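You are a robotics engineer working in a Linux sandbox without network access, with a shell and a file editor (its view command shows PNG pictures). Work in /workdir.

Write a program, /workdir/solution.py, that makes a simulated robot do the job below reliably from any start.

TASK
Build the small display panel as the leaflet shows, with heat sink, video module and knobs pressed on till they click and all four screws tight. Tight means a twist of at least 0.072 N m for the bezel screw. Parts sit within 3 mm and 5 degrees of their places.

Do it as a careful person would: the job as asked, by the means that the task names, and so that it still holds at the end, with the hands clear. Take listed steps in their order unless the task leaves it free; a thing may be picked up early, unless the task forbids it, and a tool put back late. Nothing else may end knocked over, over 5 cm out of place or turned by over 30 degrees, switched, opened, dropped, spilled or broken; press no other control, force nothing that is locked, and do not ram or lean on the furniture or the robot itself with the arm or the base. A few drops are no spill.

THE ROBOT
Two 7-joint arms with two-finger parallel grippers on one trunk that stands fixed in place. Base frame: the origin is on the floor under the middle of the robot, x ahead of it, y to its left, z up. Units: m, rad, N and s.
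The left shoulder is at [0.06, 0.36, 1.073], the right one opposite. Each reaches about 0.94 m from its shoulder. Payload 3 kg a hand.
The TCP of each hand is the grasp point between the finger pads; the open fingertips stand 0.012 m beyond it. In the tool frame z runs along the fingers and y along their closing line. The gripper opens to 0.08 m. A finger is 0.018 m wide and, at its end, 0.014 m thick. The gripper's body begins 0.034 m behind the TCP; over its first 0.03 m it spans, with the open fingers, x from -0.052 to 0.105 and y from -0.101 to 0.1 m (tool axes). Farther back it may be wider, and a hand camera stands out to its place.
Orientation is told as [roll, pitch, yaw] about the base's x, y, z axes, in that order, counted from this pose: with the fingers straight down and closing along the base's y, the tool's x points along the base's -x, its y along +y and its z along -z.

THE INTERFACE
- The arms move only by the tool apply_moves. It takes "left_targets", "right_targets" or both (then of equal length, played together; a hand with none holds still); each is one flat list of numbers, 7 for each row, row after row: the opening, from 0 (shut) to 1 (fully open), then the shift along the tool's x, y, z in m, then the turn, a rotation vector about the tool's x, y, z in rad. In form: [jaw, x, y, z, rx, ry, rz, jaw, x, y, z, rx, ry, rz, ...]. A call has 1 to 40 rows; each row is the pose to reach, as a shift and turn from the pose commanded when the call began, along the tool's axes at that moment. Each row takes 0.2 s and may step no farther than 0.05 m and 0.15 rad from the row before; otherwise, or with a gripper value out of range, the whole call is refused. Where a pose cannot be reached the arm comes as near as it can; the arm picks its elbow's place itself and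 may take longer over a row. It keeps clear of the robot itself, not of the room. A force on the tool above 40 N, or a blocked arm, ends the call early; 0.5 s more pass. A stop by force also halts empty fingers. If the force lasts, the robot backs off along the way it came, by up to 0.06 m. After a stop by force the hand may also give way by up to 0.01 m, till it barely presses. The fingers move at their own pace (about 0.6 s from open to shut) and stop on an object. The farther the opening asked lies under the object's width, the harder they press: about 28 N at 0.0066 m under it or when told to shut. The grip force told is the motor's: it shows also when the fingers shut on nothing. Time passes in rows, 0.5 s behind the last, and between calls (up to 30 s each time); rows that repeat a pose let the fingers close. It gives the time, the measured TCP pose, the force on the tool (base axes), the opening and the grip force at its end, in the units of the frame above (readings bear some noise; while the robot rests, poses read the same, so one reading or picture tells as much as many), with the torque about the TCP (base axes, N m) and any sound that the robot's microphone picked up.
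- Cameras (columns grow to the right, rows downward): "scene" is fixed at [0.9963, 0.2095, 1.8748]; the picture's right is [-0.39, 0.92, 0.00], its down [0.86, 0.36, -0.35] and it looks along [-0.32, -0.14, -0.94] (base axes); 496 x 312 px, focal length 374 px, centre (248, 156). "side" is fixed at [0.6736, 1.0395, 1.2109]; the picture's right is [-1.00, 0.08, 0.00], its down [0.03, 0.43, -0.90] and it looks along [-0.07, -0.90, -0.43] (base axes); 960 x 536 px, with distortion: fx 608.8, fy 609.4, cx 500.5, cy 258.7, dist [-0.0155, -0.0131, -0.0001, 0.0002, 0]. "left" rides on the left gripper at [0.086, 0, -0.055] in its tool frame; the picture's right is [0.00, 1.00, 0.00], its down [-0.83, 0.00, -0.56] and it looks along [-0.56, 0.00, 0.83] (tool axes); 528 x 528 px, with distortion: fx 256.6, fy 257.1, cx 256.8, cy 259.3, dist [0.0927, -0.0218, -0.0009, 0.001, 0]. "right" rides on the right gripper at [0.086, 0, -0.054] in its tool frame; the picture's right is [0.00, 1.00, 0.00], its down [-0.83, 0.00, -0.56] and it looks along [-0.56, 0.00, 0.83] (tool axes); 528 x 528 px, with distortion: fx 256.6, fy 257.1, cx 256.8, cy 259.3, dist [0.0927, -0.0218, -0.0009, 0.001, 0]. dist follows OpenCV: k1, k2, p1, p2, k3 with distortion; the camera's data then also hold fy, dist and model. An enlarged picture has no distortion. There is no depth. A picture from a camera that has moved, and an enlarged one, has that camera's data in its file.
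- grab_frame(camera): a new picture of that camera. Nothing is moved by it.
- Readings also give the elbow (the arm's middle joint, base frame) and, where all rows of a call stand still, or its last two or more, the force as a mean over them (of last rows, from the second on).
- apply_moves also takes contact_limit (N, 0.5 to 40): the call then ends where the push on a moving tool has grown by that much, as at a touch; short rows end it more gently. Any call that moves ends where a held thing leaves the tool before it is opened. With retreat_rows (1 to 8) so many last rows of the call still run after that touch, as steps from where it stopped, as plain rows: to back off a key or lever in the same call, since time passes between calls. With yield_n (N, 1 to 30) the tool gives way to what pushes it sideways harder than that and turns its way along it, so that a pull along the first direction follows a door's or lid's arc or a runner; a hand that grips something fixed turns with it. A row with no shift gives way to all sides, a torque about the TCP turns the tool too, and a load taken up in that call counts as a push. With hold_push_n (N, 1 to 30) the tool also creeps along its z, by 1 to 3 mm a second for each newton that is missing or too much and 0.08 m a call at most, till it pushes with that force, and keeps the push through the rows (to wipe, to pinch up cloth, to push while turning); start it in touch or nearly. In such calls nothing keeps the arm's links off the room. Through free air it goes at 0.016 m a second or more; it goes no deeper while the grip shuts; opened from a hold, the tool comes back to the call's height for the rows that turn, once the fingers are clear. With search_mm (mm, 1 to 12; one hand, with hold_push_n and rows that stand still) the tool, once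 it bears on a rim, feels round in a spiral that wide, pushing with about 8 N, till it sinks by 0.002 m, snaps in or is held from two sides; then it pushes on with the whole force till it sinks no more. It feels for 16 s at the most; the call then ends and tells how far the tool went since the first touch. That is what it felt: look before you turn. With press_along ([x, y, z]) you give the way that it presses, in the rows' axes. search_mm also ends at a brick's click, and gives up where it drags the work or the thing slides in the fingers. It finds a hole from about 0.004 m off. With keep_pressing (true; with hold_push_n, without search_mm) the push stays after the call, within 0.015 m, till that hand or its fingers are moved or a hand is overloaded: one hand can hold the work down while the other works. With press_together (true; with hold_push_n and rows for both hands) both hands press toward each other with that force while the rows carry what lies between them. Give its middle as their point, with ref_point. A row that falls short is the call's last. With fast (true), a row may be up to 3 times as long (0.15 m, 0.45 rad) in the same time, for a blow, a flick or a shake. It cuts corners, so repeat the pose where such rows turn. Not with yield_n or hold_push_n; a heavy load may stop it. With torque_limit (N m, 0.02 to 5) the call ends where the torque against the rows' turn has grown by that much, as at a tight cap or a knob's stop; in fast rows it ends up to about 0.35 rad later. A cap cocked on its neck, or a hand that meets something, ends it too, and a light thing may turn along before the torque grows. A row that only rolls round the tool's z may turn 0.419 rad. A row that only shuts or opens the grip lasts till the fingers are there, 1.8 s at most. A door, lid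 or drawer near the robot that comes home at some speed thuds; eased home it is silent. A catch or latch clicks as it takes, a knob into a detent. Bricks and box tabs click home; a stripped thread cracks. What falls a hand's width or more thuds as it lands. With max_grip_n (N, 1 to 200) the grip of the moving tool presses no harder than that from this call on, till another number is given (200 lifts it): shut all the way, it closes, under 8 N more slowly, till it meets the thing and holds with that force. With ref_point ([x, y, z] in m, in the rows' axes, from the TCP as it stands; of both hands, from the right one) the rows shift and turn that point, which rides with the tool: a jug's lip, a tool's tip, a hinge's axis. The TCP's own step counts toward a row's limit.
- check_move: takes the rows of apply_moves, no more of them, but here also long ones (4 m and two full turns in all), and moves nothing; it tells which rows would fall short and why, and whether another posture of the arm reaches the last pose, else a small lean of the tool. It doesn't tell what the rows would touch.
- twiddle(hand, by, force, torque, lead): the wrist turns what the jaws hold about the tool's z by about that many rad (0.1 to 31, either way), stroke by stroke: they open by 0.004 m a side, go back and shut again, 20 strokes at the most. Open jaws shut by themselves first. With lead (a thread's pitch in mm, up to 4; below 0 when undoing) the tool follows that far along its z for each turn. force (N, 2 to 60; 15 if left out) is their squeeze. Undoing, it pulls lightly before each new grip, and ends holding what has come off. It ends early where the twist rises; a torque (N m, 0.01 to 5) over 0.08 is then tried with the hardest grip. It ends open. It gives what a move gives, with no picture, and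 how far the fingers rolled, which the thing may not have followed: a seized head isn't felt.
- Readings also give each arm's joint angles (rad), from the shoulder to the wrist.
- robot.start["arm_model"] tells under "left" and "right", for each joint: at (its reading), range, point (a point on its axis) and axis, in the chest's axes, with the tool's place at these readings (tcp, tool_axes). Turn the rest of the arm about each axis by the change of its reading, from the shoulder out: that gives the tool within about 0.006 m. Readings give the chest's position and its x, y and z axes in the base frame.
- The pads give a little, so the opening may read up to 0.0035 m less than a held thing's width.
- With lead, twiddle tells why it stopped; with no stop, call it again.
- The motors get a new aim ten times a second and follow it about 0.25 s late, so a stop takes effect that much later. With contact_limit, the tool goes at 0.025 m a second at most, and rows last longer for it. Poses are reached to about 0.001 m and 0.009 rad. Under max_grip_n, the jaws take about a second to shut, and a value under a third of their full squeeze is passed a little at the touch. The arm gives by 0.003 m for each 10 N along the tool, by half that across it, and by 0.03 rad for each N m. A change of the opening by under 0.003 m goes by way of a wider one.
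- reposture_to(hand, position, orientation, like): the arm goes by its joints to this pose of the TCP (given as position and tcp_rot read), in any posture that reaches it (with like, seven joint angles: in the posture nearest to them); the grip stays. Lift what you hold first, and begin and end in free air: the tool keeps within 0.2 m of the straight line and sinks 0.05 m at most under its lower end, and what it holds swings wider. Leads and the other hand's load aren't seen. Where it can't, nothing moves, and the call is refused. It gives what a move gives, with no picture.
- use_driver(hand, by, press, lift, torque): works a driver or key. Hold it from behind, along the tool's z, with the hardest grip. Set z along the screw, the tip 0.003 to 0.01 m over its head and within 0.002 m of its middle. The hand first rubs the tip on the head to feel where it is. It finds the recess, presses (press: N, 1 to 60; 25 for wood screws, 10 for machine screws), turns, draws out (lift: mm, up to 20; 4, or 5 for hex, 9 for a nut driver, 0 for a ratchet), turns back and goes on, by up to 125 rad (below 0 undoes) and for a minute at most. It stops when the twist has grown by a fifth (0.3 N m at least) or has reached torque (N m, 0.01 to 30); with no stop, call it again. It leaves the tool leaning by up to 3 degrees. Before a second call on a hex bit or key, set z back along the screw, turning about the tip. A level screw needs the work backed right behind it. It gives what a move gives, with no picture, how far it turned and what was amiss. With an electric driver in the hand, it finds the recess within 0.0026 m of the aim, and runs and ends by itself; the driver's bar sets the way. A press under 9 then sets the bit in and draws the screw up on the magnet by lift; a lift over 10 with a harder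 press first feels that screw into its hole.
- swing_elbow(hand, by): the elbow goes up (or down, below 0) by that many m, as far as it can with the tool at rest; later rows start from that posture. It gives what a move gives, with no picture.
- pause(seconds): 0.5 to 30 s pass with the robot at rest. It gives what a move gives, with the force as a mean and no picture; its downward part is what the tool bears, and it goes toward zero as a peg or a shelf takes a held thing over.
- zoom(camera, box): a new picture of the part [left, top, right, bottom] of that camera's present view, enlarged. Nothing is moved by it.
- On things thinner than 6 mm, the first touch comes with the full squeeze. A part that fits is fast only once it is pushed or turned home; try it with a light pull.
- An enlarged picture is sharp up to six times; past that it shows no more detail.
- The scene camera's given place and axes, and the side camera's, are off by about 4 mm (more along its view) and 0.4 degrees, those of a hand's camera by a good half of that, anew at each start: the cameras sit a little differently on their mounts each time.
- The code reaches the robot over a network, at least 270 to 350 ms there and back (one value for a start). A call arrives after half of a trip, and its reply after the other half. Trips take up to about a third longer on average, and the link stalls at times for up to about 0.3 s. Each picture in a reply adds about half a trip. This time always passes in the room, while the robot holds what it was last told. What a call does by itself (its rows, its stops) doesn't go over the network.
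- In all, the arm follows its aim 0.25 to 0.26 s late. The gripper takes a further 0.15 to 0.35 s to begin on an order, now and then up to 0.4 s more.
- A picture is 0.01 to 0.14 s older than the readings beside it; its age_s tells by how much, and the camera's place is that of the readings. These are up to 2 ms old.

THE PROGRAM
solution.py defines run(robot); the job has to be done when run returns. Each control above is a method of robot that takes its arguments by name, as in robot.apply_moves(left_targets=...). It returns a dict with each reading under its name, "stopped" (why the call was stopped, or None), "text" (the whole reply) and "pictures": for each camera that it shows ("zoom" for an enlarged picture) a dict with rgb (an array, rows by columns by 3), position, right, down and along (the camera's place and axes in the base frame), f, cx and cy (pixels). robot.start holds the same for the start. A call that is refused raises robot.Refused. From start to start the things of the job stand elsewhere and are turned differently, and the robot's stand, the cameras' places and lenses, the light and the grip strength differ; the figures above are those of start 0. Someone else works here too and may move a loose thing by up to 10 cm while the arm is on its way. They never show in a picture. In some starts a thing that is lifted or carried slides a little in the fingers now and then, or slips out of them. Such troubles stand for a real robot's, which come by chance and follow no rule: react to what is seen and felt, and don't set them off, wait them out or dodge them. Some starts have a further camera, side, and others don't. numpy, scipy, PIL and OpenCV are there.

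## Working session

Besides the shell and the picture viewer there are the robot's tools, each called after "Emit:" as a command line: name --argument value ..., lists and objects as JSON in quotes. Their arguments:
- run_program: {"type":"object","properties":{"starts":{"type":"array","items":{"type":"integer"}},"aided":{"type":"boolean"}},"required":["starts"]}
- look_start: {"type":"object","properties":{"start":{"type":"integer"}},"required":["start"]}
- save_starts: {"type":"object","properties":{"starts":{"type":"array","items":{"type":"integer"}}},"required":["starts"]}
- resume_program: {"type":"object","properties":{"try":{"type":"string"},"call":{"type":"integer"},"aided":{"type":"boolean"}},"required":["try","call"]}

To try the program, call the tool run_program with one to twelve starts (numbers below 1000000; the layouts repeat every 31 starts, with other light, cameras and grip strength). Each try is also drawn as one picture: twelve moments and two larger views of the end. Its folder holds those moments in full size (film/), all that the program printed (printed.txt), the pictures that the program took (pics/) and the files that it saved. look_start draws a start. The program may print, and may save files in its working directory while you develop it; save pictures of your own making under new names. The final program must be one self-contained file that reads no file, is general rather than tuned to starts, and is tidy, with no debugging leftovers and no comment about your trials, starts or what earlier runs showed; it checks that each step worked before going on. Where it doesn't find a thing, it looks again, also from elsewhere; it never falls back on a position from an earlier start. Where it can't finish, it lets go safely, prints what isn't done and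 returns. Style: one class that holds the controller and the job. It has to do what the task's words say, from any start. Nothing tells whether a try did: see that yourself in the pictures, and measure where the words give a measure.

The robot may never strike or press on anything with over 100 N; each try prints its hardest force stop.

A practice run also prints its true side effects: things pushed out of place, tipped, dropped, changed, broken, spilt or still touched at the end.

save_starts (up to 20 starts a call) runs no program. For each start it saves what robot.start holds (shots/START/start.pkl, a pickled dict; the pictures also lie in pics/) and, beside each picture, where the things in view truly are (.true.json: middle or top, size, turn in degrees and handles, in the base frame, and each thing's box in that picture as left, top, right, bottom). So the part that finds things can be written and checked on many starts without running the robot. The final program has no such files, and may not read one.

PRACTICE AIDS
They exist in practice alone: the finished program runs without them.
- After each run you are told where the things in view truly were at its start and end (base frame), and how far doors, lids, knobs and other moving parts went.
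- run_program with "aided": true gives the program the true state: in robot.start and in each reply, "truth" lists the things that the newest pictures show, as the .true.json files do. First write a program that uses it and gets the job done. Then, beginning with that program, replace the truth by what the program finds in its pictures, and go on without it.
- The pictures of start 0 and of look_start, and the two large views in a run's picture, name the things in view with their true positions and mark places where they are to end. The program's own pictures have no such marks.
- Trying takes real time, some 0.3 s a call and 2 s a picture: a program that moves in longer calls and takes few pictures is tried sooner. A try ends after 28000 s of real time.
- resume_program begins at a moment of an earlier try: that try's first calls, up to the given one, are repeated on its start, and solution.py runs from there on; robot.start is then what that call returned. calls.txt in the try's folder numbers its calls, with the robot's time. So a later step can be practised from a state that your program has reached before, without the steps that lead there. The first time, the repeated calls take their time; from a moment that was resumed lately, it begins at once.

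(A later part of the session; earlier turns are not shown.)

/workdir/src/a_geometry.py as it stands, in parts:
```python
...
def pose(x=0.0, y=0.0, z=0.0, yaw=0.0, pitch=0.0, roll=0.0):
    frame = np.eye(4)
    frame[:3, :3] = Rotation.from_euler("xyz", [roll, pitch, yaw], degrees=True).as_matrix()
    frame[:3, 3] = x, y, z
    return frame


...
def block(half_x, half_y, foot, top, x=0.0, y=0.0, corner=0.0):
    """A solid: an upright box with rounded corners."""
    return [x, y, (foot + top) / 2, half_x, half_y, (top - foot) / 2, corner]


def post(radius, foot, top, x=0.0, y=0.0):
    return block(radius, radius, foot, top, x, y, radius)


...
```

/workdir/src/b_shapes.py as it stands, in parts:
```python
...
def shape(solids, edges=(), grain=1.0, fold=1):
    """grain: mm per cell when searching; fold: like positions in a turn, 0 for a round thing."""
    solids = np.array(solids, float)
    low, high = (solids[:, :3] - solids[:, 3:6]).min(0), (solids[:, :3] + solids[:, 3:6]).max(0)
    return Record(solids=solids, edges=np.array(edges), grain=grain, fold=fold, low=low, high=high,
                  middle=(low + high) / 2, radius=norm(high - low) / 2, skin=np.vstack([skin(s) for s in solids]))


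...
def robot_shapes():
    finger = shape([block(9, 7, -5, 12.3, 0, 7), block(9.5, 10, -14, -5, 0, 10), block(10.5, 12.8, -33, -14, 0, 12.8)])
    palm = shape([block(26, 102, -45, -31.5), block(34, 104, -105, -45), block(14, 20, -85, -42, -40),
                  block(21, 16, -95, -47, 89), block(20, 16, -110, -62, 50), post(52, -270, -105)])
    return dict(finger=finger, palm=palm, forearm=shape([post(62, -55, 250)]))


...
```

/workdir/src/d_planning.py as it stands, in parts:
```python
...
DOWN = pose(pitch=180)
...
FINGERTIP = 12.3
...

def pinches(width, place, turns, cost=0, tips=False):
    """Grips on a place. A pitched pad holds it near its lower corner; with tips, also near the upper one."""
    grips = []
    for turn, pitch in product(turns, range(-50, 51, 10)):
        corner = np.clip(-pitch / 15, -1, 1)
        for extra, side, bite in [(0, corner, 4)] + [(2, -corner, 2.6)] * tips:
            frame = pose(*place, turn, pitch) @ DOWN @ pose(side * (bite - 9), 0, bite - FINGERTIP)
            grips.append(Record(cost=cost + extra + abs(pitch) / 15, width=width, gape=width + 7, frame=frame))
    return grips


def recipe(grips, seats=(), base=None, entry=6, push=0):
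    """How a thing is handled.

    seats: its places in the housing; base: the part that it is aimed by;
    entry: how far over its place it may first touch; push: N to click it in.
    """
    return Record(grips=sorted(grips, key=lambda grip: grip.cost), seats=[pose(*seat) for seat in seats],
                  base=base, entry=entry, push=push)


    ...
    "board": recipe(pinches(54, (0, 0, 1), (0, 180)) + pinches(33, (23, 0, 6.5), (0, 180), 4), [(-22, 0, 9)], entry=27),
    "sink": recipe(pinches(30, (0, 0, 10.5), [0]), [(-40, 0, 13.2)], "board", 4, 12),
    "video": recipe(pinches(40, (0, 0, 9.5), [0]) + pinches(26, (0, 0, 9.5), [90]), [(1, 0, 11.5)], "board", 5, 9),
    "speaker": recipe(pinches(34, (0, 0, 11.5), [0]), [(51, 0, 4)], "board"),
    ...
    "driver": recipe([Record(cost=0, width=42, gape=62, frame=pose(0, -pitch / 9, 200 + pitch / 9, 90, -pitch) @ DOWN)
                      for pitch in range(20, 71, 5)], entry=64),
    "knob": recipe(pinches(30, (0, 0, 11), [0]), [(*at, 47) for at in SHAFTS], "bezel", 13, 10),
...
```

```bash
cd /workdir; sed -n 341,641p src/e_builder.py
```

```text
                continue
            centres = [place + rise * Z for rise in (0, 18, 36, 54)[:4 if near_panel else 1]]
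            view, screens = self.close_up(hand, centres, 45 + form.radius), self.screens(hand, None)
            leans = [0, 80] if kind == "screw" else [0, 15, 30]
            found = max((locate(form, [view], attitudes(form, centre, leans), 42, (20, 6, 5), screens) for centre in centres),
                        key=lambda each: each.evidence)
            if found.quality > SMALL.get(kind, 0.6) and found.evidence > 1.5:
                self.things.append(make_thing(kind, found.pose))
                return

    def fetch(self, kind, place):
        """The loose thing of a kind that is nearest to a place, newly measured."""
        if kind in self.lost:
            self.hunt(kind, self.lost.pop(kind))
        if all(thing.fitted for thing in self.each(kind)):
            self.survey()
        loose = [thing for thing in self.each(kind) if not thing.fitted]
        if not loose:
            raise RuntimeError(f"no loose {kind} is to be seen")
        part = min(loose, key=lambda thing: norm(middle(thing) - place))
        hand = self.take_hand(middle(part))
        self.look(hand, part)
        if distance(self.each("housing")[0], middle(part)[None], 45)[0] < 45:
            self.gauge(hand, "bezel" if kind in ("bezel", "screw", "knob") else "housing")
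        return part

    def gauge(self, hand, kind):
        """Measures how the panel has shifted in its nest, by the housing or by a part fitted to it."""
        base = self.each(kind)[0]
        seat = RECIPES[kind].seats[0] if kind in RECIPES else pose()
        view = self.zoom(hand, carry(self.panel @ seat, base.form.skin), 5)
        guesses = [self.panel @ seat @ pose(x, y) for x, y in ((0, 0), *product((-1.5, 1.5), repeat=2))]
        found = best_fit(base.form, guesses, [view], (2, 0.3, 0.05), self.screens(hand, base), 2)
        if found.quality < 0.6 or found.evidence < 2.5:
            return
        frame = found.pose @ inv(seat)
        panel = pose(*frame[:2, 3], self.panel[2, 3], bearing(frame[:3, 0]))
        for thing in self.things:
            if thing.fitted or thing.kind == "housing":
                thing.pose = panel @ inv(self.panel) @ thing.pose
        self.panel = panel

    # ------------------------------------------------------------ handling

    def plan(self, part, *errands):
        """The best hand and grip to bring a part to one place of each errand, or None."""
        scene, best, bound = self.others(part), None, np.inf
        for grip, hand in product(RECIPES[part.kind].grips, HANDS):
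            base = grip.cost + norm(middle(part) - SHOULDERS[hand]) / 200
            cost, start = best_place(hand, alike(part, part.pose, base), grip.frame, grip.gape, scene, bound)
            for places in errands:
                if cost < bound:
                    cost += best_place(hand, places, grip.frame, grip.width + 3, scene, bound - cost)[0]
            if cost < bound:
                bound, best = cost, Record(hand=hand, grip=grip, start=start)
        return best

    def spare_places(self, part):
        """The freest place on the bench, where a part can be set down upright for a new grip."""
        scene, turns = self.others(part), range(0, 360, 15 if part.kind in SMALL else 180)
        spots = [self.panel @ pose(x, y, BENCH - self.panel[2, 3]) for x in range(-300, 301, 30) for y in (-150, -125)]
        rooms = [min(distance(thing, carry(spot, part.form.skin), 45).min() for thing in scene) for spot in spots]
        spot = max(zip(rooms, spots), key=lambda pair: pair[0] - norm(pair[1][:3, 3] - middle(part)) / 50)[1]
        return [(0, spot @ pose(yaw=turn)) for turn in turns]

    def pick(self, part, plan):
        if plan is None:
            raise RuntimeError(f"no hand can grip the {part.kind}")
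        hand, grip = plan.hand, plan.grip
        closing = (plan.start @ grip.frame)[:3, 1]
        up = unit(Z - closing[2] * closing)
        self.park(other_hand(hand))
        self.jaw[hand] = grip.gape
        self.travel(hand, shifted(plan.start @ grip.frame, 45 * up))
        screens = self.screens(hand, part)
        view = self.zoom(hand, carry(part.pose, part.form.edges[:, :3]), 6)
        found = fit(part.form, part.pose, [view], (2, 0.1, 0.3), screens)
        if found.quality < 0.4 and len(seen_edges(part.form, part.pose, view, screens)) > 40:
            raise RuntimeError(f"the {part.kind} has moved")
        start = shifted(plan.start, (carry(found.pose, part.form.middle) - middle(part)) * [1, 1, 0])
        if self.feel(hand, start @ grip.frame, 4, 4) and difference(start @ grip.frame, self.tool(hand))[2] > 2:
            raise RuntimeError(f"the fingers met something at the {part.kind}")
        self.close_on(part, hand, grip, start)
        self.move(hand, shifted(self.aim[hand], (RECIPES[part.kind].entry + 20) * Z))

    def close_on(self, part, hand, grip, start):
        self.set_jaw(hand, 0)
        if not -4.5 < self.opening(hand) - grip.width < 2.5:
            raise RuntimeError(f"the fingers missed the {part.kind}")
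        held = inv(grip.frame)  # the pads centre the part and turn it flat against them
        part.held = nudged(held, difference(held, inv(self.tool(hand)) @ start) * [1, 0, 1, 0, 1, 0])
        part.hand, part.fast = hand, False

    def has_slid(self, part):
        """Looks whether a part has slid in the fingers, and takes that into account."""
        tool, screens = self.tool(part.hand), self.screens(part.hand, part)
        views = [self.zoom(part.hand, carry(part.pose, part.form.edges[:, :3]), 10)]
        found = fit(part.form, part.pose, views, (2, 2, 5), screens)
        if found.quality < 0.75:
            slides = product((0, -3, 3), (0, -3, 3), (0, -7, 7))
            guesses = [tool @ pose(x, 0, z, pitch=pitch) @ part.held for x, z, pitch in slides]
            found = best_fit(part.form, guesses, views, (2, 2, 5), screens, max(1.5, 2 * part.form.grain))
        shift = norm(difference(part.pose, found.pose)[:3] * [1, 1, 0.6])
        if found.quality < 0.55 or shift < 1.4 and angle(part.pose[:3, 2], found.pose[:3, 2]) < 2 + 30 / part.form.radius:
            return False
        part.pose, part.held = found.pose, inv(tool) @ found.pose
        return True

    def hover(self, part, places, height):
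        """Carries a part over the best of the places, which it returns."""
        for _ in range(3):
            jaw, scene = self.opening(part.hand) + 4, self.others(part)
            place = best_place(part.hand, places, inv(part.held), jaw, scene, leeway=1.5)[1]
            if place is None:
                raise RuntimeError(f"the {part.kind} is held badly")
            self.travel(part.hand, shifted(place @ inv(part.held), height * Z))
            if not self.has_slid(part):
                break
        return place

    def press(self, hand, force, axis=Z, rows=None, **options):
        along = [float(value) for value in -axis @ self.aim[hand][:3, :3]]
        return self.send(hand, rows or [self.aim[hand]] * 8, hold_push_n=force, press_along=along, **options)

    def put(self, part, places, steps=recipe([], entry=0)):
        """Lowers the held part onto its place, feels for the way in where it sticks, and lets go."""
        hand = part.hand
        seat = inv(self.panel) @ self.hover(part, places, steps.entry + 14)
        if steps.base:
            self.gauge(hand, steps.base)
        goal = self.panel @ seat @ inv(part.held)
        self.move(hand, shifted(goal, (steps.entry + 2) * Z))
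        self.feel(hand, shifted(goal, -2 * Z), 3, 1.2)
        if steps.push:
            self.press(hand, steps.push)
        if steps.entry and not part.fast and difference(goal, self.tool(hand))[2] > 2:
            self.press(hand, max(steps.push, 8), search_mm=3)
        self.release(hand)

    def release(self, hand):
        if load := self.load(hand):
            load.hand = None
        self.set_jaw(hand, self.jaw[hand] or self.opening(hand) + 5)
        self.move(hand, shifted(self.aim[hand], 35 * Z))

    # ------------------------------------------------------------ fitting parts

    def seated(self, part, seat):
        places = [frame for _, frame in alike(part, self.panel @ seat)]
        error = min((difference(frame, part.pose) for frame in places), key=lambda step: abs(step[5]))
        proud = 3 if RECIPES[part.kind].push or part.kind == "screw" else 1.8
        return (norm(error[:2]) < 3 and error[2] < proud and tilt(part.pose) < 1 + 60 / part.form.radius
                and (abs(np.degrees(error[5])) < 4 or not part.form.fold))

    def press_home(self, part):
        """Presses a seated part with the shut fingertips, harder where it has not clicked yet."""
        plan = self.plan(part)
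        if plan is None:
            return
        tool = plan.start @ plan.grip.frame
        self.park(other_hand(plan.hand))
        self.set_jaw(plan.hand, 0)
        self.travel(plan.hand, shifted(tool, 22 * Z))
        self.feel(plan.hand, tool, 3)
        self.press(plan.hand, RECIPES[part.kind].push * (0.7 if part.fast else 2))
        part.fast |= self.clicked()
        self.move(plan.hand, shifted(self.aim[plan.hand], 35 * Z))

    def install(self, kind, seat):
        """Brings a part to its seat, by way of the bench where it needs a new grip, or finds it seated."""
        steps, place = RECIPES[kind], self.panel @ seat
        part = self.fetch(kind, place[:3, 3])
        if self.seated(part, seat) or part.fast and norm(difference(place, part.pose)[:3]) < 5:
            if steps.push:
                self.press_home(part)
            part.fitted = part.fast or not steps.push
            return part.fitted
        drops = (0, 2, 4) if kind == "screw" else [0]
        places = [each for drop in drops for each in alike(part, shifted(self.panel @ seat, drop * Z), 2 * drop)]
        if plan := self.plan(part, places):
            self.pick(part, plan)
            self.put(part, places, steps)
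        else:
            places = self.spare_places(part)
            self.pick(part, self.plan(part, places))
            self.put(part, places)
        return False

    # ------------------------------------------------------------ driving screws

    def take_driver(self):
        if held := [driver for driver in self.each("driver") if driver.hand]:
            return held[0]
        driver = self.fetch("driver", self.panel[:3, 3])
        plan = self.plan(driver, *(bit_places(screw) for screw in self.each("screw") if not screw.fast))
        if plan and tilt(driver.pose) < 10:
            self.driver_home = pose(*plan.start[:3, 3], bearing(plan.start[:3, 0]))
        self.pick(driver, plan)
        return driver

    def sight(self, driver, screw):
        """Looks at bit and screw with the free hand, and tells where the driver's tip has to go."""
        helper = other_hand(driver.hand)
        views = self.views_of(helper, screw, 32)
        screens = [thing for thing in self.screens(helper, screw) if thing is not driver]
        head = locate(screw.form, views, [screw.pose], 4, (5, 5, 3), screens)
        bit = fit(SHAPES["bit"], driver.pose, views, (1, 0.1, 0.1), screens, 2.2)
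        if min(head.quality, bit.quality) < 0.45:
            raise RuntimeError("the bit is not to be seen over the screw")
        screw.pose = head.pose
        return carry(screw.pose, screw.form.high * Z) + difference(bit.pose, driver.pose)[:3]

    def set_bit(self, driver, recess):
        """Lowers the bit till it touches, and again where it has landed off the middle."""
        hand, axis = driver.hand, driver.pose[:3, 2]
        goal = shifted(self.tool(hand), recess - driver.pose[:3, 3])
        for _ in range(5):
            self.move(hand, shifted(goal, 3 * axis))
            touched = self.feel(hand, shifted(goal, -6 * axis), 2.5, 1)
            miss = np.cross(axis, np.cross(recess - driver.pose[:3, 3], axis))
            if touched and norm(miss) < 0.7:
                return
            goal = shifted(goal, 0.7 * miss)
        raise RuntimeError("the bit does not land in the screw")

    def tighten(self, seat):
        """The driver runs while it is pushed; the wrist's slight turn sets the axis whose twist is watched."""
        screw = min(self.each("screw"), key=lambda thing: norm(difference(self.panel @ seat, thing.pose)[:3]))
        driver = self.take_driver()
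        hand, helper = driver.hand, other_hand(driver.hand)
        self.park(helper)
        self.hover(driver, bit_places(screw), 9)
        self.set_bit(driver, self.sight(driver, screw))
        axis = driver.pose[:3, 2]
        rows = [nudged(self.aim[hand], np.r_[0, 0, 0, -0.001 * row * axis]) for row in range(1, 41)]
        twisted = "torque grew" in self.press(hand, 12, axis, rows, torque_limit=TORQUE)
        self.move(hand, shifted(self.aim[hand], 16 * axis))
        view, home = self.zoom(helper, middle(screw), 18), self.panel[2, 3] + SCREW_HOME
        guesses = [pose(*screw.pose[:2, 3], home + rise) for rise in np.arange(-1, 5, 0.7)]
        found = best_fit(screw.form, guesses, [view], (0.3, 1, 1), self.screens(helper, screw), 1.2)
        screw.pose, screw.fast = found.pose, twisted and found.pose[2, 3] < home + 1.7
        return screw.fast

    def stow_driver(self):
        driver = self.each("driver")[0] if any(self.load(hand) for hand in HANDS) else self.fetch("driver", self.panel[:3, 3])
        if not driver.hand and norm(difference(driver.pose, self.driver_home)[:3]) < 10 and tilt(driver.pose) < 8:
            return True
        driver = self.take_driver()
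        self.park(other_hand(driver.hand))
        self.put(driver, [(abs(twist), self.driver_home @ pose(yaw=twist)) for twist in (0, -7, 7)], RECIPES["driver"])
        return False

    # ------------------------------------------------------------ the job

    def recover(self):
        """After a setback, sets a held part down and draws the hands back. The driver stays in its hand."""
        for hand in HANDS:
            load = self.load(hand)
            if self.room(hand, self.aim[hand], self.scene(hand), 10) < 10:
                self.move(hand, shifted(self.aim[hand], 30 * Z)) if load else self.release(hand)
            if load and load.kind != "driver":
                self.put(load, self.spare_places(load))

    def persist(self, step, *arguments, tries=8):
        """Repeats a step till it finds its work done, and tells whether it did."""
        shaken = False
        for _ in range(tries):
            try:
                if shaken:
                    self.recover()
                shaken = False
                if step(*arguments):
                    return True
            except (RuntimeError, self.robot.Refused) as setback:
                print(f"Setback: {setback}")
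                shaken = True
        return False

    def clear_hands(self):
        self.recover()
        for hand in sorted(HANDS, key=lambda name: not self.load(name)):
            if self.load(hand):
                self.stow_driver()
            self.park(hand)
        return True

    def build(self):
        jobs = [("find the housing", self.find_housing), ("find the parts", self.survey)]
        for kind, steps in RECIPES.items():
            jobs += [(f"fit {kind} {i}", self.install, kind, seat) for i, seat in enumerate(steps.seats, 1)]
            if kind == "screw":
                jobs += [(f"tighten screw {i}", self.tighten, seat) for i, seat in enumerate(steps.seats, 1)]
                jobs += [("put the driver back", self.stow_driver)]
        while jobs and self.persist(*jobs[0][1:]):
            jobs.pop(0)
        undone = [job[0] for job in jobs] + ["clear the hands"] * (not self.persist(self.clear_hands, tries=3))
        print("Not done: " + ", ".join(undone) if undone else "The panel is built.")


def run(robot):
    PanelBuilder(robot).build()
```

```bash
cd /workdir; cat dev/mk.py dev/harness.py dev/hooks.py dev/dry.py dev/dry2.py dev/bf.py dev/lib.py
```

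```text
"""mk.py [final | RUNDIR CALL] [-m 'code of main']"""
import sys,glob
a=sys.argv[1:]; main=None
if '-m' in a: i=a.index('-m'); main=a[i+1]; a=a[:i]
s=''.join(open(f).read() for f in sorted(glob.glob('/workdir/src/*.py')))
if a!=['final']:
    h=open('/workdir/dev/hooks.py').read()
    if main: h+='def _main(b):\n'+''.join('    '+l+'\n' for l in main.split('\n'))
    h+='_STATE=%r; _CALL=%s\n'%((open(glob.glob('/workdir/runs/%s*/state%s.txt'%(a[0],a[1]))[0]).read(),a[1]) if a else (None,0))
    s+=open('/workdir/dev/harness.py').read().replace('#HOOKS\n',h)
compile(s,'s','exec'); open('/workdir/solution.py','w').write(s)


# ================= dev harness
import time as _t, pickle as _pk, base64 as _b64, zlib as _zl, traceback as _tb
np.set_printoptions(precision=1, suppress=True, linewidth=200)
_S = Record(n=0, pic=0, truth=None, b=None, depth=0, views=[])
_NAME={'bezel screw':'screw','control knob':'knob','round speaker':'speaker','heat sink':'sink','video module':'video','main board':'board','display module':'display','panel bezel':'bezel','panel housing':'housing','electric cross screwdriver':'driver'}
def _p(f): return '(%.1f %.1f %.1f y%.1f t%.1f)' % (*f[:3, 3], bearing(f[:3, 0]), tilt(f))
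def _d(d): return '[%.2f %.2f %.2f|%.1f %.1f %.1f]' % (*d[:3], *np.degrees(d[3:]))
_F=open('log.txt','w'); _print=print
def _log(*a): _print('%4d %4d' % (_S.n, _S.b.reading['time_s'] if _S.b else 0), *a, flush=True, file=_F)
def print(*a): _log('PRINT',*a); _print(_S.n,*a)
import re as _re
def _short(t): return _re.sub(r'stopped in row (\d+) \(\w+ hand\):', r'r\1', (t or '').split('; the commanded')[0]).replace('the force on the tool changed by as much as was asked','touch').replace('the torque grew by the amount asked','torque').replace('it sank and bears again, or is held from two sides','sank')[:150]
class _Robot:
    def __init__(s, r): s.r = r; s.start = r.start; s.Refused = r.Refused
    def __getattr__(s, name):
        def call(**kw):
            r = getattr(s.r, name)(**kw); _S.n += 1
            if name == 'zoom':
                _S.pic += 1; _S.truth = r.get('truth')
            if name == 'check_move' and 'fall short' in r['text']: _log('   .chk', r['text'][:40], r['text'][r['text'].find('('):][:130])
            if name == 'apply_moves':
                h = 'left' if 'left_targets' in kw else 'right'; o = {k: v for k, v in kw.items() if k in ('contact_limit', 'hold_push_n', 'search_mm', 'torque_limit')}
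                if o or r['stopped'] or r.get('heard') or 'out of reach' in r['text'] or norm(r[h+'_ft_force'])>6:
                    _log('   .mv', h, *o.values(), 'z %.1f' % (r[h + '_position'][2] * 1e3), 'F', np.array(r[h + '_ft_force']), 'w %.1f' % (r[h + '_gripper_width'] * 1e3), r.get('heard') or '', _short(r['stopped']), 'OUT' * ('out of reach' in r['text']))
            return r
        return call
def _truth(part):
    c = [t for t in _S.truth or [] if _NAME.get(t['name']) == part.kind]
    if not c: return ''
    t = min(c, key=lambda t: norm(np.array(t['centre']) * 1e3 - middle(part)))
    return 'T-err %s tilt %s foot %d' % (middle(part) - np.array(t['centre']) * 1e3, t['tilt'], t['foot_top_z'][0]*1e3)
def _wrap(name, after):
    f = getattr(PanelBuilder, name)
    def g(self, *a, **k):
        t0 = _t.process_time()
        try: r = f(self, *a, **k)
        except RuntimeError as e: _log('!!', name, e); raise
        t0 = _t.process_time() - t0; _log(name, after(self, r, *a), 'cpu %.0f' % t0 if t0 > 5 else ''); return r
    setattr(PanelBuilder, name, g)
def _spy(name):
    f = globals()[name]
    def g(form, *a, **k):
        _S.depth += 1
        try: r = f(form, *a, **k)
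        finally: _S.depth -= 1
        if not _S.depth:
            _S.last = r; kind = [k for k, v in SHAPES.items() if v is form][0]; views = a[1] if 'fit' in name else a[0]
            scr = next((x for x in a[3:] if isinstance(x, list)), ())
            if name != 'sweep' and (r.quality > 0.45 or a[-2] != (20, 4, 5)):
                for i, v in enumerate(views):
                    im = ((v.image[:, :, ::-1] / 255) ** 0.75 * 255).astype(np.uint8)
                    for p in project(v, carry(r.pose, seen_edges(form, r.pose, v, scr)[:, :3])):
                        if np.abs(p).max() < 5000: cv2.circle(im, tuple(int(round(x * 8)) for x in p), 10, (0, 0, 255), -1, cv2.LINE_AA, 3)
                    cv2.imwrite('v%04d_%s_%d_q%02d.jpg' % (_S.n, kind, i, r.quality * 100), im)
        return r
    globals()[name] = g
for _n in ('fit', 'best_fit', 'locate', 'sweep'): _spy(_n)
_q = lambda: 'q%.2f e%.1f' % (_S.last.quality, _S.last.evidence)
def _save(b):
    d = {k: v for k, v in b.__dict__.items() if k not in ('robot', 'reading')}
    d['lens'] = {h: dict(l, rgb=np.zeros(l['rgb'].shape, np.uint8)) for h, l in d['lens'].items()}
    d['things'] = [Record(**dict(vars(t), form=None)) for t in b.things]
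    open('state%d.txt' % _S.n, 'w').write(_b64.b64encode(_zl.compress(_pk.dumps(d))).decode()); return 'saved %d' % _S.n
#HOOKS
def run(robot):
    r = _Robot(robot); t0 = _t.time()
    if _STATE:
        b = PanelBuilder.__new__(PanelBuilder); b.__dict__.update(_pk.loads(_zl.decompress(_b64.b64decode(_STATE)))); b.robot = r; _S.n = _CALL
        b.reading = r.pause(seconds=0.5)
        for t in b.things: t.form = SHAPES[t.kind]; vars(t).setdefault('fast', False)
        for k, v in dict(lost={}, phantoms=[], surveys=1, driver_home=None).items(): vars(b).setdefault(k, v)
    else: b = PanelBuilder(r)
    _S.b = b
    try: _main(b)
    except Exception: print(_tb.format_exc()[-900:])
    print('END pictures', _S.pic, 'real', int(_t.time() - t0), 'cpu', int(_t.process_time()))
_wrap('find_housing', lambda s, r: (_p(s.panel), *[_d(difference(pose(), s.mount[h]) * [1, 1, 1, 17.45, 17.45, 17.45]) for h in HANDS], _save(s)))
_wrap('find_large', lambda s, r, k, *a: (k, _q(), _p(_S.last.pose)))
_wrap('identify', lambda s, r, p: '%s %s %s' % (s.things[-1].kind, _q(), _p(s.things[-1].pose)) if r else 'nothing at %s' % p)
_wrap('survey', lambda s, r, *a: (s.missing([*SMALL, *LARGE]), _save(s)))
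_wrap('hunt', lambda s, r, k, p: '%s %s -> %s %s' % (k, p, s.things[-1].kind, _p(s.things[-1].pose)))
_wrap('look', lambda s, r, h, p: '%s %s %s rel %s %s' % (p.kind, h, _q(), _p(inv(s.panel) @ p.pose), _truth(p)))
_wrap('gauge', lambda s, r, h, k: '%s %s %s %s' % (k, h, _q(), _p(s.panel)))
_wrap('plan', lambda s, r, p, *t: r and '%s w%d cost %.1f grip %.0f pick %s' % (r.hand, r.grip.width, r.grip.cost, 180 - tilt(r.grip.frame), stance(r.hand, r.start @ r.grip.frame)[3:]))
_wrap('close_on', lambda s, r, p, h, g, st: 'w %.1f hover %s off %s' % (s.opening(h), _q(), _d(difference(inv(g.frame), inv(s.tool(h)) @ st))))
def _pre(name):
    f = getattr(PanelBuilder, name)
    def g(self, p): _S.before = p.pose; return f(self, p)
    setattr(PanelBuilder, name, g)
_pre('has_slid')
_wrap('has_slid', lambda s, r, p: '%s %s %s %s %s at %s' % (p.kind, r, _q(), _d(difference(inv(s.tool(p.hand)) @ _S.before, inv(s.tool(p.hand)) @ _S.last.pose)), _truth(p), stance(p.hand, s.tool(p.hand))[3:].round()))
_wrap('press_home', lambda s, r, p: p.fast)
_wrap('install', lambda s, r, k, *a: (k, '=========' if r else '', _save(s)))
_wrap('sight', lambda s, r, d, sc: '%s %s lean %.0f screw %s %s' % (_q(), _d(difference(d.pose, _S.last.pose)), tilt(d.pose), _p(inv(s.panel) @ sc.pose), _truth(sc)))
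_wrap('set_bit', lambda s, r, d, rc: rc - d.pose[:3, 3])
_wrap('tighten', lambda s, r, seat: (bool(r), _q(), _p(inv(s.panel) @ _S.last.pose), _truth(make_thing('screw', _S.last.pose)), '=========', _save(s)))
_wrap('stow_driver', lambda s, r: (r, _save(s)))
_wrap('recover', lambda s, r: _save(s))
def _main(b):
    if b.panel is not None:
        old = b.persist
        def persist(step, *a, **k):
            if step == b.find_housing or step == b.survey and b.surveys: return True
            near = lambda kind, seat: [t for t in b.each(kind) if t.fitted and norm(difference(b.panel @ seat, t.pose)[:2]) < 9]
            if step == b.install and near(*a) or step == b.tighten and near('screw', *a)[0].fast: return True
            return old(step, *a, **k)
        b.persist = persist
    b.build()
from lib import *
import time,os,lib
G=lib.__dict__
def layout(s):
    f='/workdir/dev/layout%d.pkl'%s
    if not os.path.exists(f):
        Q,M=pickle.load(open('cal.pkl','rb'))[s]; L=[('housing',Q),('nest',Q)]
        for k in LARGE:
            P=pickle.load(open('big_%s.pkl'%k,'rb'))[s]; L.append((k,P))
            if k=='holder': L.append(('driver',shifted(P,5*Z)))
            if k=='bezel': L.append(('stand',P))
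        for t in alltruth(s):
            k=NAME.get(t['name'])
            if k in SMALL:
                c=np.array(t['centre'])*1e3; F=SHAPES[k]; P=pose(*c[:2],t['foot_top_z'][0]*1e3,t['yaw'] or 0)
                vs=[make_view(loadpic(rundir(s)+'/'+f),h,M[h]) for n,i,h,f,_,tt in meta(s) if NAME.get(n,n)==k and tt and norm(np.array(tt['centre'])*1e3-c)<4]
                if vs and (t['tilt']>3 or k=='video'):
                    r=locate(F,vs[:1],attitudes(F,c,[0,80] if k=='screw' else [0,15,30,90]),5,(20,0.5,10)); P=r.pose
                    if t['tilt']>3: print(s,k,t['tilt'],round(tilt(P)),r.quality.round(2),t['centre'],t['foot_top_z'])
                L.append((k,P))
        pickle.dump(L,open(f,'wb'))
    return pickle.load(open(f,'rb'))
class Dry(PanelBuilder):
    def __init__(b,s):
        b.robot=Fake(); b.robot.Refused=ValueError; b.reading={}; b.aim={}; b.jaw={h:80 for h in HANDS}; b.lost={}; b.surveys=1; b.driver_home=None
        for h in HANDS: setpose(b,h,pose(430,1.35*SHOULDERS[h][1],HIGH)@DOWN)
        b.things=[make_thing(*x) for x in layout(s)]; b.panel=b.things[0].pose; b.out=[]; b.n=0
    def find_housing(b): return True
    def survey(b): return True
    def send(b,h,poses,**o):
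        prev=b.aim[h]
        for p in poses:
            d=difference(prev,p); prev=p; assert norm(d[:3])<50 and norm(d[3:])<0.15,d
        b.n+=len(poses); l=b.load(h); setpose(b,h,shifted(poses[-1],2*Z*('contact_limit' in o and l is not None)),b.w if l else None)
        if l: l.pose=b.aim[h]@l.held; l.fast=bool(RECIPES[l.kind].push)
        return 'torque grew' if 'torque_limit' in o else 'x' if o.get('contact_limit')==2.5 else ''
    def close_on(b,p,h,g,st): b.jaw[h]=0; b.w=g.width-1; p.held=inv(g.frame); p.hand=h; b.out.append('%s:%s%d/%d'%(p.kind[:3],h[0],round(180-tilt(g.frame)),round(180-tilt(b.aim[h]))))
    def zoom(b,h,*a): return Record(pose=b.aim[h]@pose(*EYE))
    close_up=zoom
    def look(b,h,p):
        if len(b.views_of(h,p,0))<2: b.out.append('ONEVIEW '+p.kind)
    def gauge(b,*a): pass
    def has_slid(b,p): return False
    def sight(b,d,s):
        v=b.views_of(other_hand(d.hand),s,0); c=middle(s); b.out.append('[l%d %s]'%(round(tilt(d.pose)),' '.join('%d,%d,%d'%(bearing(x.pose[:3,3]-c),angle(x.pose[:3,3]-c,Z),norm(x.pose[:3,3]-c)) for x in v))); return carry(s.pose,[0,0,15.7])
if __name__=='__main__':
    S=[int(a) for a in sys.argv[1:]]
    for s in S: layout(s)
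    G['fit']=lambda form,frame,*a: Record(pose=frame,quality=1,evidence=-frame[2,3])
    for s in S:
        t=time.time(); b=Dry(s); G['print']=lambda x: x[:60] in b.out or b.out.append(x[:60]); b.build(); sys.stdout.write('%d rows %d cpu %d %s\n'%(s,b.n,time.time()-t,' '.join(b.out))); sys.stdout.flush()
from dry import *
G['fit']=lambda form,frame,*a: Record(pose=frame,quality=1,evidence=-frame[2,3]); G['print']=lambda x:0
def top(b,c,R=160,txt='',extra=()):
    k=400/(2*R); im=np.full((400,400,3),255,np.uint8)
    for t in sorted(b.things+list(extra),key=lambda t:middle(t)[2]):
        for so in t.form.solids:
            P=carry(t.pose,skin(so)); p=np.c_[200-(P[:,1]-c[1])*k,200-(P[:,0]-c[0])*k]
            cv2.polylines(im,[cv2.convexHull(p.astype(np.int32))],1,(0,0,255) if t.kind in SMALL else (200,100,0) if t.kind in('palm','finger') else (0,0,0),1)
    cv2.putText(im,txt,(3,14),0,0.5,(0,130,0),2); return im
class Stop(Exception): pass
if __name__=='__main__':
  ims=[]
  for s in map(int,sys.argv[1:]):
    b=Dry(s); pk=b.pick; fl=b.follow; cnt=[]
    def pick(p,plan):
        cnt.append(id(p))
        if plan is None or cnt.count(id(p))>2:
            c=middle(p); print(s,p.kind,c.round(),'tilt',round(tilt(p.pose)),[round(norm((c-SHOULDERS[h])[:2])) for h in HANDS],[(t.kind,round(distance(t,carry(p.pose,p.form.skin),70).min(),1)) for t in b.others(p) if distance(t,carry(p.pose,p.form.skin),70).min()<70], 'pickable',bool(b.plan(p)))
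            ims.append(top(b,c,txt='%d %s'%(s,p.kind))); raise Stop
        pk(p,plan)
    def follow(h,w):
        if w is None: print(s,'noway',stance(h,b.aim[h]),b.room(h,b.aim[h],b.scene(h),30)); ims.append(top(b,b.aim[h][:3,3],300,'%d way'%s,b.arm(h))); raise Stop
        fl(h,w)
    b.pick=pick; b.follow=follow
    try: b.build()
    except Stop: pass
  sheet(ims,4,400)
from dry import *
SHAPES['palm']=shape([block(25,101,-45,-33.5),block(32,102,-105,-45),block(12,18,-85,-44,-40),block(19,14,-95,-49,89),block(20,14,-110,-62,50),post(50,-270,-105)])
def grips(kind):
    out=[]; F=SHAPES[kind]; top=F.high[2]-(1 if kind in('screw','video') else 0)
    for pitch in range(-45,46,5):
        for bite in (2.5,4.5):
            for off in ((-12,-8,-4,0,4,8,12) if kind!='sink' else (-18,-12,-6,0,6,12,18)):
                R=pose(pitch=pitch)@DOWN; half=15 if kind=='sink' else 0
                # lowest pad point over the contact interval
                P=carry(R,[[x,0,z] for x in np.linspace(-9,9,37) for z in np.linspace(-5,12.3,36)]); P[:,0]-=P[np.abs(P[:,2]-P[:,2].min())<3,0].mean()*0; cx=carry(R,[0,0,12.3])[0]
                m=np.abs(P[:,0]-cx+off)<=max(half-2,0.3)
                if m.sum()<3 or np.ptp(P[m,2])<4: continue
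                out.append((pitch,bite,off,shifted(R,[off-cx,0,top-bite-P[m,2].min()])))
    return out
for s,kind,c in [(4,'sink',(865,-38)),(6,'sink',(856,-91)),(7,'knob',(850,-99)),(9,'screw',(755,-106)),(11,'screw',(852,-86)),(15,'screw',(819,6)),(19,'screw',(789,63))]:
    b=Dry(s); p=min(b.each(kind),key=lambda t:norm(middle(t)[:2]-c)); w=RECIPES[kind].grips[0].width; sc=[t for t in b.others(p) if distance(t,middle(p)[None],300)[0]<300]; res=[]
    turns=np.arange(0,360,7.5) if kind!='sink' else [a+d for a in range(0,360,90) for d in (0,-8,8,-16,16)]
    for pitch,bite,off,g in grips(kind):
        for h in HANDS:
            for t in turns:
                T=p.pose@pose(yaw=t)@g
                if strain(h,T)<99: res.append((round(clearance(arm_parts(h,T,w+7),sc,6),1),bite,-abs(pitch),pitch,off,h,t%90,stance(h,T)[3:].round()))
    print(s,kind,len(res))
    for bite in (2.5,4.5):
        for r in sorted([r for r in res if r[1]==bite],key=lambda r:r[:3],reverse=True)[:2]: print('   ',*r)
import glob,sys,os
os.environ['OMP_NUM_THREADS']='1'; os.environ['OPENBLAS_NUM_THREADS']='1'
sys.path.insert(0,'/workdir/dev')
exec(compile(''.join(open(f).read() for f in sorted(glob.glob('/workdir/src/*.py'))),'all','exec'))
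from data import *
np.set_printoptions(precision=2,suppress=True,linewidth=200)
NAME={'bezel screw':'screw','control knob':'knob','round speaker':'speaker','heat sink':'sink','video module':'video','main board':'board','display module':'display','panel bezel':'bezel','panel housing':'housing','electric cross screwdriver':'driver'}
def draw(view,form,frame,scale=1,screens=(),im=None,col=(0,0,255),text=None):
    if im is None: im=cv2.resize(((view.image[:,:,::-1]/255)**0.75*255).astype(np.uint8),None,fx=scale,fy=scale)
    for p in project(view,carry(frame,seen_edges(form,frame,view,screens)[:,:3])):
        if np.abs(p).max()<5000: cv2.circle(im,tuple(int(round((a+.5)*scale*8-4)) for a in p),10,col,-1,cv2.LINE_AA,3)
    if text: cv2.putText(im,text,(3,14),0,0.45,(0,255,255),1)
    return im
def sheet(ims,cols,size,out='/workdir/pics/m.png'):
    ims=[cv2.resize(i,(size,size),interpolation=cv2.INTER_AREA) for i in ims]; ims+=[ims[0]*0]*(-len(ims)%cols)
    cv2.imwrite(out,np.vstack([np.hstack(ims[i:i+cols]) for i in range(0,len(ims),cols)]))
def zooms(kind,starts=range(20)):
    for s in starts:
        for n,i,h,f,P,t in meta(s):
            if NAME.get(n,n)==kind:
                v=make_view(loadpic(rundir(s)+'/'+f),h,np.eye(4))
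                if t is None or in_picture(v,project(v,np.array(t['centre'])*1e3)): yield s,f,v,t

def tune(build,x0,cases,slack=(20,2,0.3),rounds=4,reach=None,grain_reach=1.0):
    """cases: list of [views, pose]; Gauss-Newton on the model's parameters with poses refitted"""
    x=np.array(x0,float)
    for it in range(rounds):
        F=build(x); A=np.eye(len(x))*1.0; b=np.zeros(len(x)); qs=[]
        D=[]
        for k in range(len(x)):
            G=build(x+1e-4*np.eye(len(x))[k])
            if len(G.edges)!=len(F.edges): G=build(x-1e-4*np.eye(len(x))[k]); D.append(-(G.edges[:,:3]-F.edges[:,:3])/1e-4)
            else: D.append((G.edges[:,:3]-F.edges[:,:3])/1e-4)
        idx={tuple(p):i for i,p in enumerate(F.edges[:,:3])}
        for c in cases:
            r=fit(F,c[1],c[0],slack,reach=reach); qs.append(r.quality)
            J=[];E=[];W=[]
            for v in c[0]:
                m=match_edges(F,r.pose,v,grain_reach*(1 if it<2 else 0.5))
                if m is None: continue
                e=misses(m,r.pose); ii=[idx[tuple(p)] for p in m.points]; P=m.points; cols=[]
                for d in D:
                    m.points=P+0.01*d[ii]; cols.append((misses(m,r.pose)-e)/0.01)
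                m.points=P
                for k in range(6): cols.append((misses(m,nudged(r.pose,np.eye(6)[k]*1e-4))-e)/1e-4)
                J.append(np.array(cols).T);E.append(e);W.append(0.3*m.weight/(1+(2*e/m.span)**2))
            if not J: continue
            J=np.vstack(J);E=np.concatenate(E);W=np.concatenate(W); n=len(x)
            N=J.T*W@J; g=-J.T*W@E
            S=np.diag(1/np.r_[slack[0],slack[0],slack[1],np.radians([slack[2],slack[2],20])]**2); N[n:,n:]+=S; g[n:]+=S@difference(r.pose,c[1])
            K=N[:n,n:]@inv(N[n:,n:]); A+=N[:n,:n]-K@N[n:,:n]; b+=g[:n]-K@g[n:]
        print('  q',np.percentile(qs,[5,50]).round(3),x.round(2))
        x=x+np.linalg.solve(A,b)
    return x

def cviews(s,names=('survey',)):
    Q,M=pickle.load(open('/workdir/dev/cal.pkl','rb'))[s]
    return Q,[make_view(loadpic(rundir(s)+'/'+f),h,M[h]) for n,i,h,f,_,_ in meta(s) if NAME.get(n,n) in names]
def tpose(s,name):
    t=[t for t in alltruth(s) if NAME.get(t['name'],t['name'])==name][0]
    return pose(t['centre'][0]*1e3,t['centre'][1]*1e3,t['foot_top_z'][0]*1e3,t['yaw'])
def ortho(v,frame,hx,hy,k,step=20):
    xs=np.arange(-hx*k,hx*k)/k; ys=np.arange(hy*k,-hy*k,-1)/k
    P=np.stack([*np.meshgrid(xs,ys),np.zeros((len(ys),len(xs)))],-1)
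    im=cv2.remap(((v.image[:,:,::-1]/255)**0.75*255).astype(np.uint8),project(v,carry(frame,P)).astype(np.float32),None,cv2.INTER_CUBIC); o=im.copy()
    for x in range(-(hx//step)*step,hx,step): cv2.line(o,(int((x+hx)*k),0),(int((x+hx)*k),9999),(0,0,255),1); cv2.putText(im,str(x),(int((x+hx)*k)+1,10),0,0.35,(0,0,255))
    for y in range(-(hy//step)*step,hy,step): cv2.line(o,(0,int((hy-y)*k)),(9999,int((hy-y)*k)),(0,0,255),1); cv2.putText(im,str(y),(1,int((hy-y)*k)-1),0,0.35,(0,0,255))
    return cv2.addWeighted(im,0.75,o,0.25,0)

import base64,zlib
class Fake:
    def check_move(s,**k): return dict(text='ok')
def setpose(b,h,T,w=None):
    b.aim[h]=T; r=Rotation.from_matrix((T@inv(DOWN))[:3,:3]).as_euler('xyz')
    b.reading.update({h+'_position':T[:3,3]/1e3,h+'_tcp_rot':r,h+'_gripper_width':(b.jaw[h] if w is None else w)/1e3})
def load_state(run,call):
    b=PanelBuilder.__new__(PanelBuilder); b.__dict__.update(pickle.loads(zlib.decompress(base64.b64decode(open('/workdir/runs/%s/state%s.txt'%(run,call)).read()))))
    for t in b.things: t.form=SHAPES[t.kind]
    b.reading={}; b.robot=Fake()
    for h in HANDS: setpose(b,h,b.aim[h])
    return b
```

```bash
cd /workdir; python3 - <<'E'
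import re
p='src/b_shapes.py'; s=open(p).read()
a=s.index('    palm = shape(['); b=s.index('    return dict(finger=finger')
s=s[:a]+'''    body = [block(13.5, 101, -38, -33.5), block(18.5, 101.5, -48, -37), block(23, 102, -62, -48),
            block(32, 103, -105, -62), block(12.5, 17, -85, -44.5, -40), post(50, -270, -105)]
    camera = [block(8, 15, -62, -48.5, 96), block(18, 15, -85, -56, 91), block(27, 15, -100, -68, 52)]
    palm = shape(body + camera)
'''+s[b:]
open(p,'w').write(s)
p='src/d_planning.py'; s=open(p).read()
a=s.index('def pinches('); b=s.index('def recipe(')
s=s[:a]+'''def pinches(width, place, turns, cost=0, play=0, tips=False):
    """Grips on a place, or up to play mm along the part from it.

    A pitched pad holds the place near its lower corner; with tips, also near the middle of its end or its upper corner.
    """
    grips = []
    for turn, pitch, along in product(turns, range(-50, 51, 5), {0, -play, play}):
        corner = np.clip(-pitch / 15, -1, 1)
        for extra, side, bite in [(0, corner, 4)] + [(1.5, 0, 2.6), (2, -corner, 2.6)] * tips:
            frame = pose(*place, turn) @ pose(along, pitch=pitch) @ DOWN @ pose(side * (bite - 9), 0, bite - FINGERTIP)
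            effort = cost + extra + abs(pitch) / 15 + abs(along) / 5
            grips.append(Record(cost=effort, width=width, gape=width + 7, frame=frame))
    return grips


'''+s[b:]
s=s.replace('pinches(30, (0, 0, 10.5), [0])','pinches(30, (0, 0, 10.5), [0], play=8)')
s=s.replace('pinches(40, (0, 0, 9.5), [0]) + pinches(26, (0, 0, 9.5), [90])','pinches(40, (0, 0, 9.5), [0], play=6) + pinches(26, (0, 0, 9.5), [90], play=10)')
s=s.replace('for pitch in range(20, 71, 5)','for pitch in range(40, 71, 5)')
open(p,'w').write(s)
E
cd dev; (python3 dry.py 0 1 2 3 4 5 6 7 8 9 > /tmp/d1.txt 2>&1 &  python3 dry.py 10 11 12 13 14 15 16 17 18 19 > /tmp/d2.txt 2>&1; wait); cat /tmp/d1.txt /tmp/d2.txt | sed 's/\[l\([0-9]*\) [^]]*\]/l\1/g'
```

```text
0 rows 2600 cpu 11 boa:l0/0 sin:r15/8 vid:l0/0 spe:l0/0 dis:l0/0 bez:l0/0 scr:l0/0 scr:r5/5 scr:r20/20 scr:r0/0 scr:l0/0 dri:r40/40 l0 l0 l0 l0 kno:r30/30 kno:r0/0 The panel is built.
1 rows 2613 cpu 11 boa:l0/0 sin:l0/0 vid:r10/7 spe:r0/0 dis:l0/0 bez:l0/0 scr:l5/5 scr:r5/5 scr:l0/0 scr:r0/0 scr:l0/0 dri:r40/40 l0 l0 l0 l0 kno:l0/0 kno:r0/0 The panel is built.
2 rows 2344 cpu 8 boa:l0/0 sin:r0/0 vid:r0/0 spe:r0/0 dis:l0/0 bez:l0/0 scr:r0/0 scr:r0/0 scr:r0/0 scr:r0/0 dri:r40/40 l0 l0 l0 l0 kno:r0/0 kno:r0/0 The panel is built.
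3 rows 2489 cpu 9 boa:l0/0 sin:l0/0 vid:r0/0 spe:r0/0 dis:l0/0 bez:l0/0 scr:r0/0 scr:r0/0 scr:r10/10 scr:r35/35 dri:r40/40 l0 l0 l0 l0 kno:l0/0 kno:r0/0 The panel is built.
4 rows 234 cpu 2 boa:l0/0 Setback: no hand can grip the sink Not done: fit sink 1, fit video 1, fit speaker 1, fit displa
5 rows 1101 cpu 16 boa:l0/0 sin:l0/0 vid:l20/12 spe:r0/34 dis:l0/0 bez:l0/0 scr:r15/15 Setback: no hand can grip the screw Not done: fit screw 2, fit screw 3, fit screw 4, tighten scr
6 rows 2391 cpu 14 boa:l0/0 sin:r30/30 sin:l0/0 vid:l0/0 spe:l0/0 dis:l0/0 bez:l0/0 scr:r0/0 scr:r5/5 scr:r20/20 scr:r0/0 scr:l0/0 dri:r50/50 l0 l0 l0 l0 Setback: no hand can grip the knob Not done: fit knob 1, fit knob 2
7 rows 2578 cpu 14 boa:l0/0 sin:l0/0 vid:r0/1 vid:l0/0 spe:l5/5 dis:l0/0 bez:l0/0 scr:l0/0 scr:r20/20 scr:l30/30 scr:r0/0 scr:l0/0 dri:r50/50 l0 l0 l0 l5 kno:l0/0 Setback: no hand can grip the knob Not done: fit knob 2
8 rows 2529 cpu 9 boa:l0/0 sin:r0/0 vid:r0/0 spe:r0/0 dis:l0/0 bez:l0/0 scr:l0/0 scr:r0/0 scr:r0/0 scr:r20/20 dri:r40/40 l0 l0 l0 l0 kno:l0/0 kno:r0/0 The panel is built.
9 rows 1163 cpu 33 boa:l0/0 sin:r0/0 vid:r0/0 spe:r0/0 dis:l0/0 bez:l0/0 Setback: no hand can grip the screw Not done: fit screw 1, fit screw 2, fit screw 3, fit screw 4
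10 rows 2700 cpu 12 boa:l0/0 sin:l0/0 vid:r25/11 vid:l0/0 spe:l15/15 dis:l0/0 bez:l0/0 scr:l0/0 scr:l15/15 scr:l0/0 scr:r0/0 scr:l0/0 dri:r50/50 l0 l0 l0 l12 kno:l0/0 kno:r15/15 The panel is built.
11 rows 1077 cpu 13 boa:l0/0 sin:l0/32 vid:l0/3 spe:r0/0 dis:l0/0 bez:l0/0 Setback: no hand can grip the screw Not done: fit screw 1, fit screw 2, fit screw 3, fit screw 4
12 rows 1643 cpu 8 boa:l0/0 sin:l0/0 vid:l5/33 spe:r10/10 dis:l5/5 bez:l0/0 scr:r0/0 scr:r10/10 scr:r20/20 scr:r0/0 scr:l5/5 Setback: no hand can grip the driver Not done: tighten screw 1, tighten screw 2, tighten screw 3,
13 rows 2419 cpu 9 boa:l0/0 sin:l0/0 vid:r0/1 spe:r0/0 dis:l0/0 bez:l0/0 scr:r0/0 scr:r0/0 scr:r0/0 scr:r10/10 dri:r40/40 l0 l0 l0 l0 kno:l25/25 kno:r0/0 The panel is built.
14 rows 2390 cpu 9 boa:l0/0 sin:r0/0 vid:r0/1 spe:r0/0 dis:l0/0 bez:l0/0 scr:r0/0 scr:r0/0 scr:r0/0 scr:r20/20 dri:r40/40 l0 l0 l0 l0 kno:l0/0 kno:r0/0 The panel is built.
15 rows 2483 cpu 11 boa:l0/0 sin:r5/5 vid:r0/0 spe:r0/0 dis:l0/0 bez:l0/0 scr:r0/0 scr:l15/15 scr:l0/0 scr:l0/0 dri:r40/40 l0 l0 l0 l0 kno:l0/0 kno:l0/0 The panel is built.
16 rows 2168 cpu 12 boa:l0/0 sin:r0/0 vid:r0/0 spe:r0/0 dis:l0/0 bez:l0/0 scr:r0/0 scr:r0/0 scr:r0/0 scr:r20/20 dri:r40/40 l0 l0 l0 l0 Setback: no hand can grip the knob Not done: fit knob 1, fit knob 2
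17 rows 2598 cpu 12 boa:l0/0 sin:l0/0 vid:r0/1 vid:l0/0 spe:r0/0 dis:l0/0 bez:l0/0 scr:r10/10 scr:r0/0 scr:r5/5 scr:r30/30 dri:r40/40 l0 l0 l0 l0 kno:l0/0 kno:r0/0 The panel is built.
18 rows 2390 cpu 9 boa:l0/0 sin:r15/15 vid:r0/0 spe:r0/0 dis:l0/0 bez:l0/0 scr:r0/0 scr:r0/0 scr:r0/0 scr:r0/0 dri:r40/40 l0 l0 l0 l0 kno:r0/0 kno:r0/0 The panel is built.
19 rows 893 cpu 20 boa:l0/0 sin:l0/0 vid:l0/1 spe:r0/0 dis:l0/0 bez:l0/0 Setback: no hand can grip the screw Not done: fit screw 1, fit screw 2, fit screw 3, fit screw 4
```

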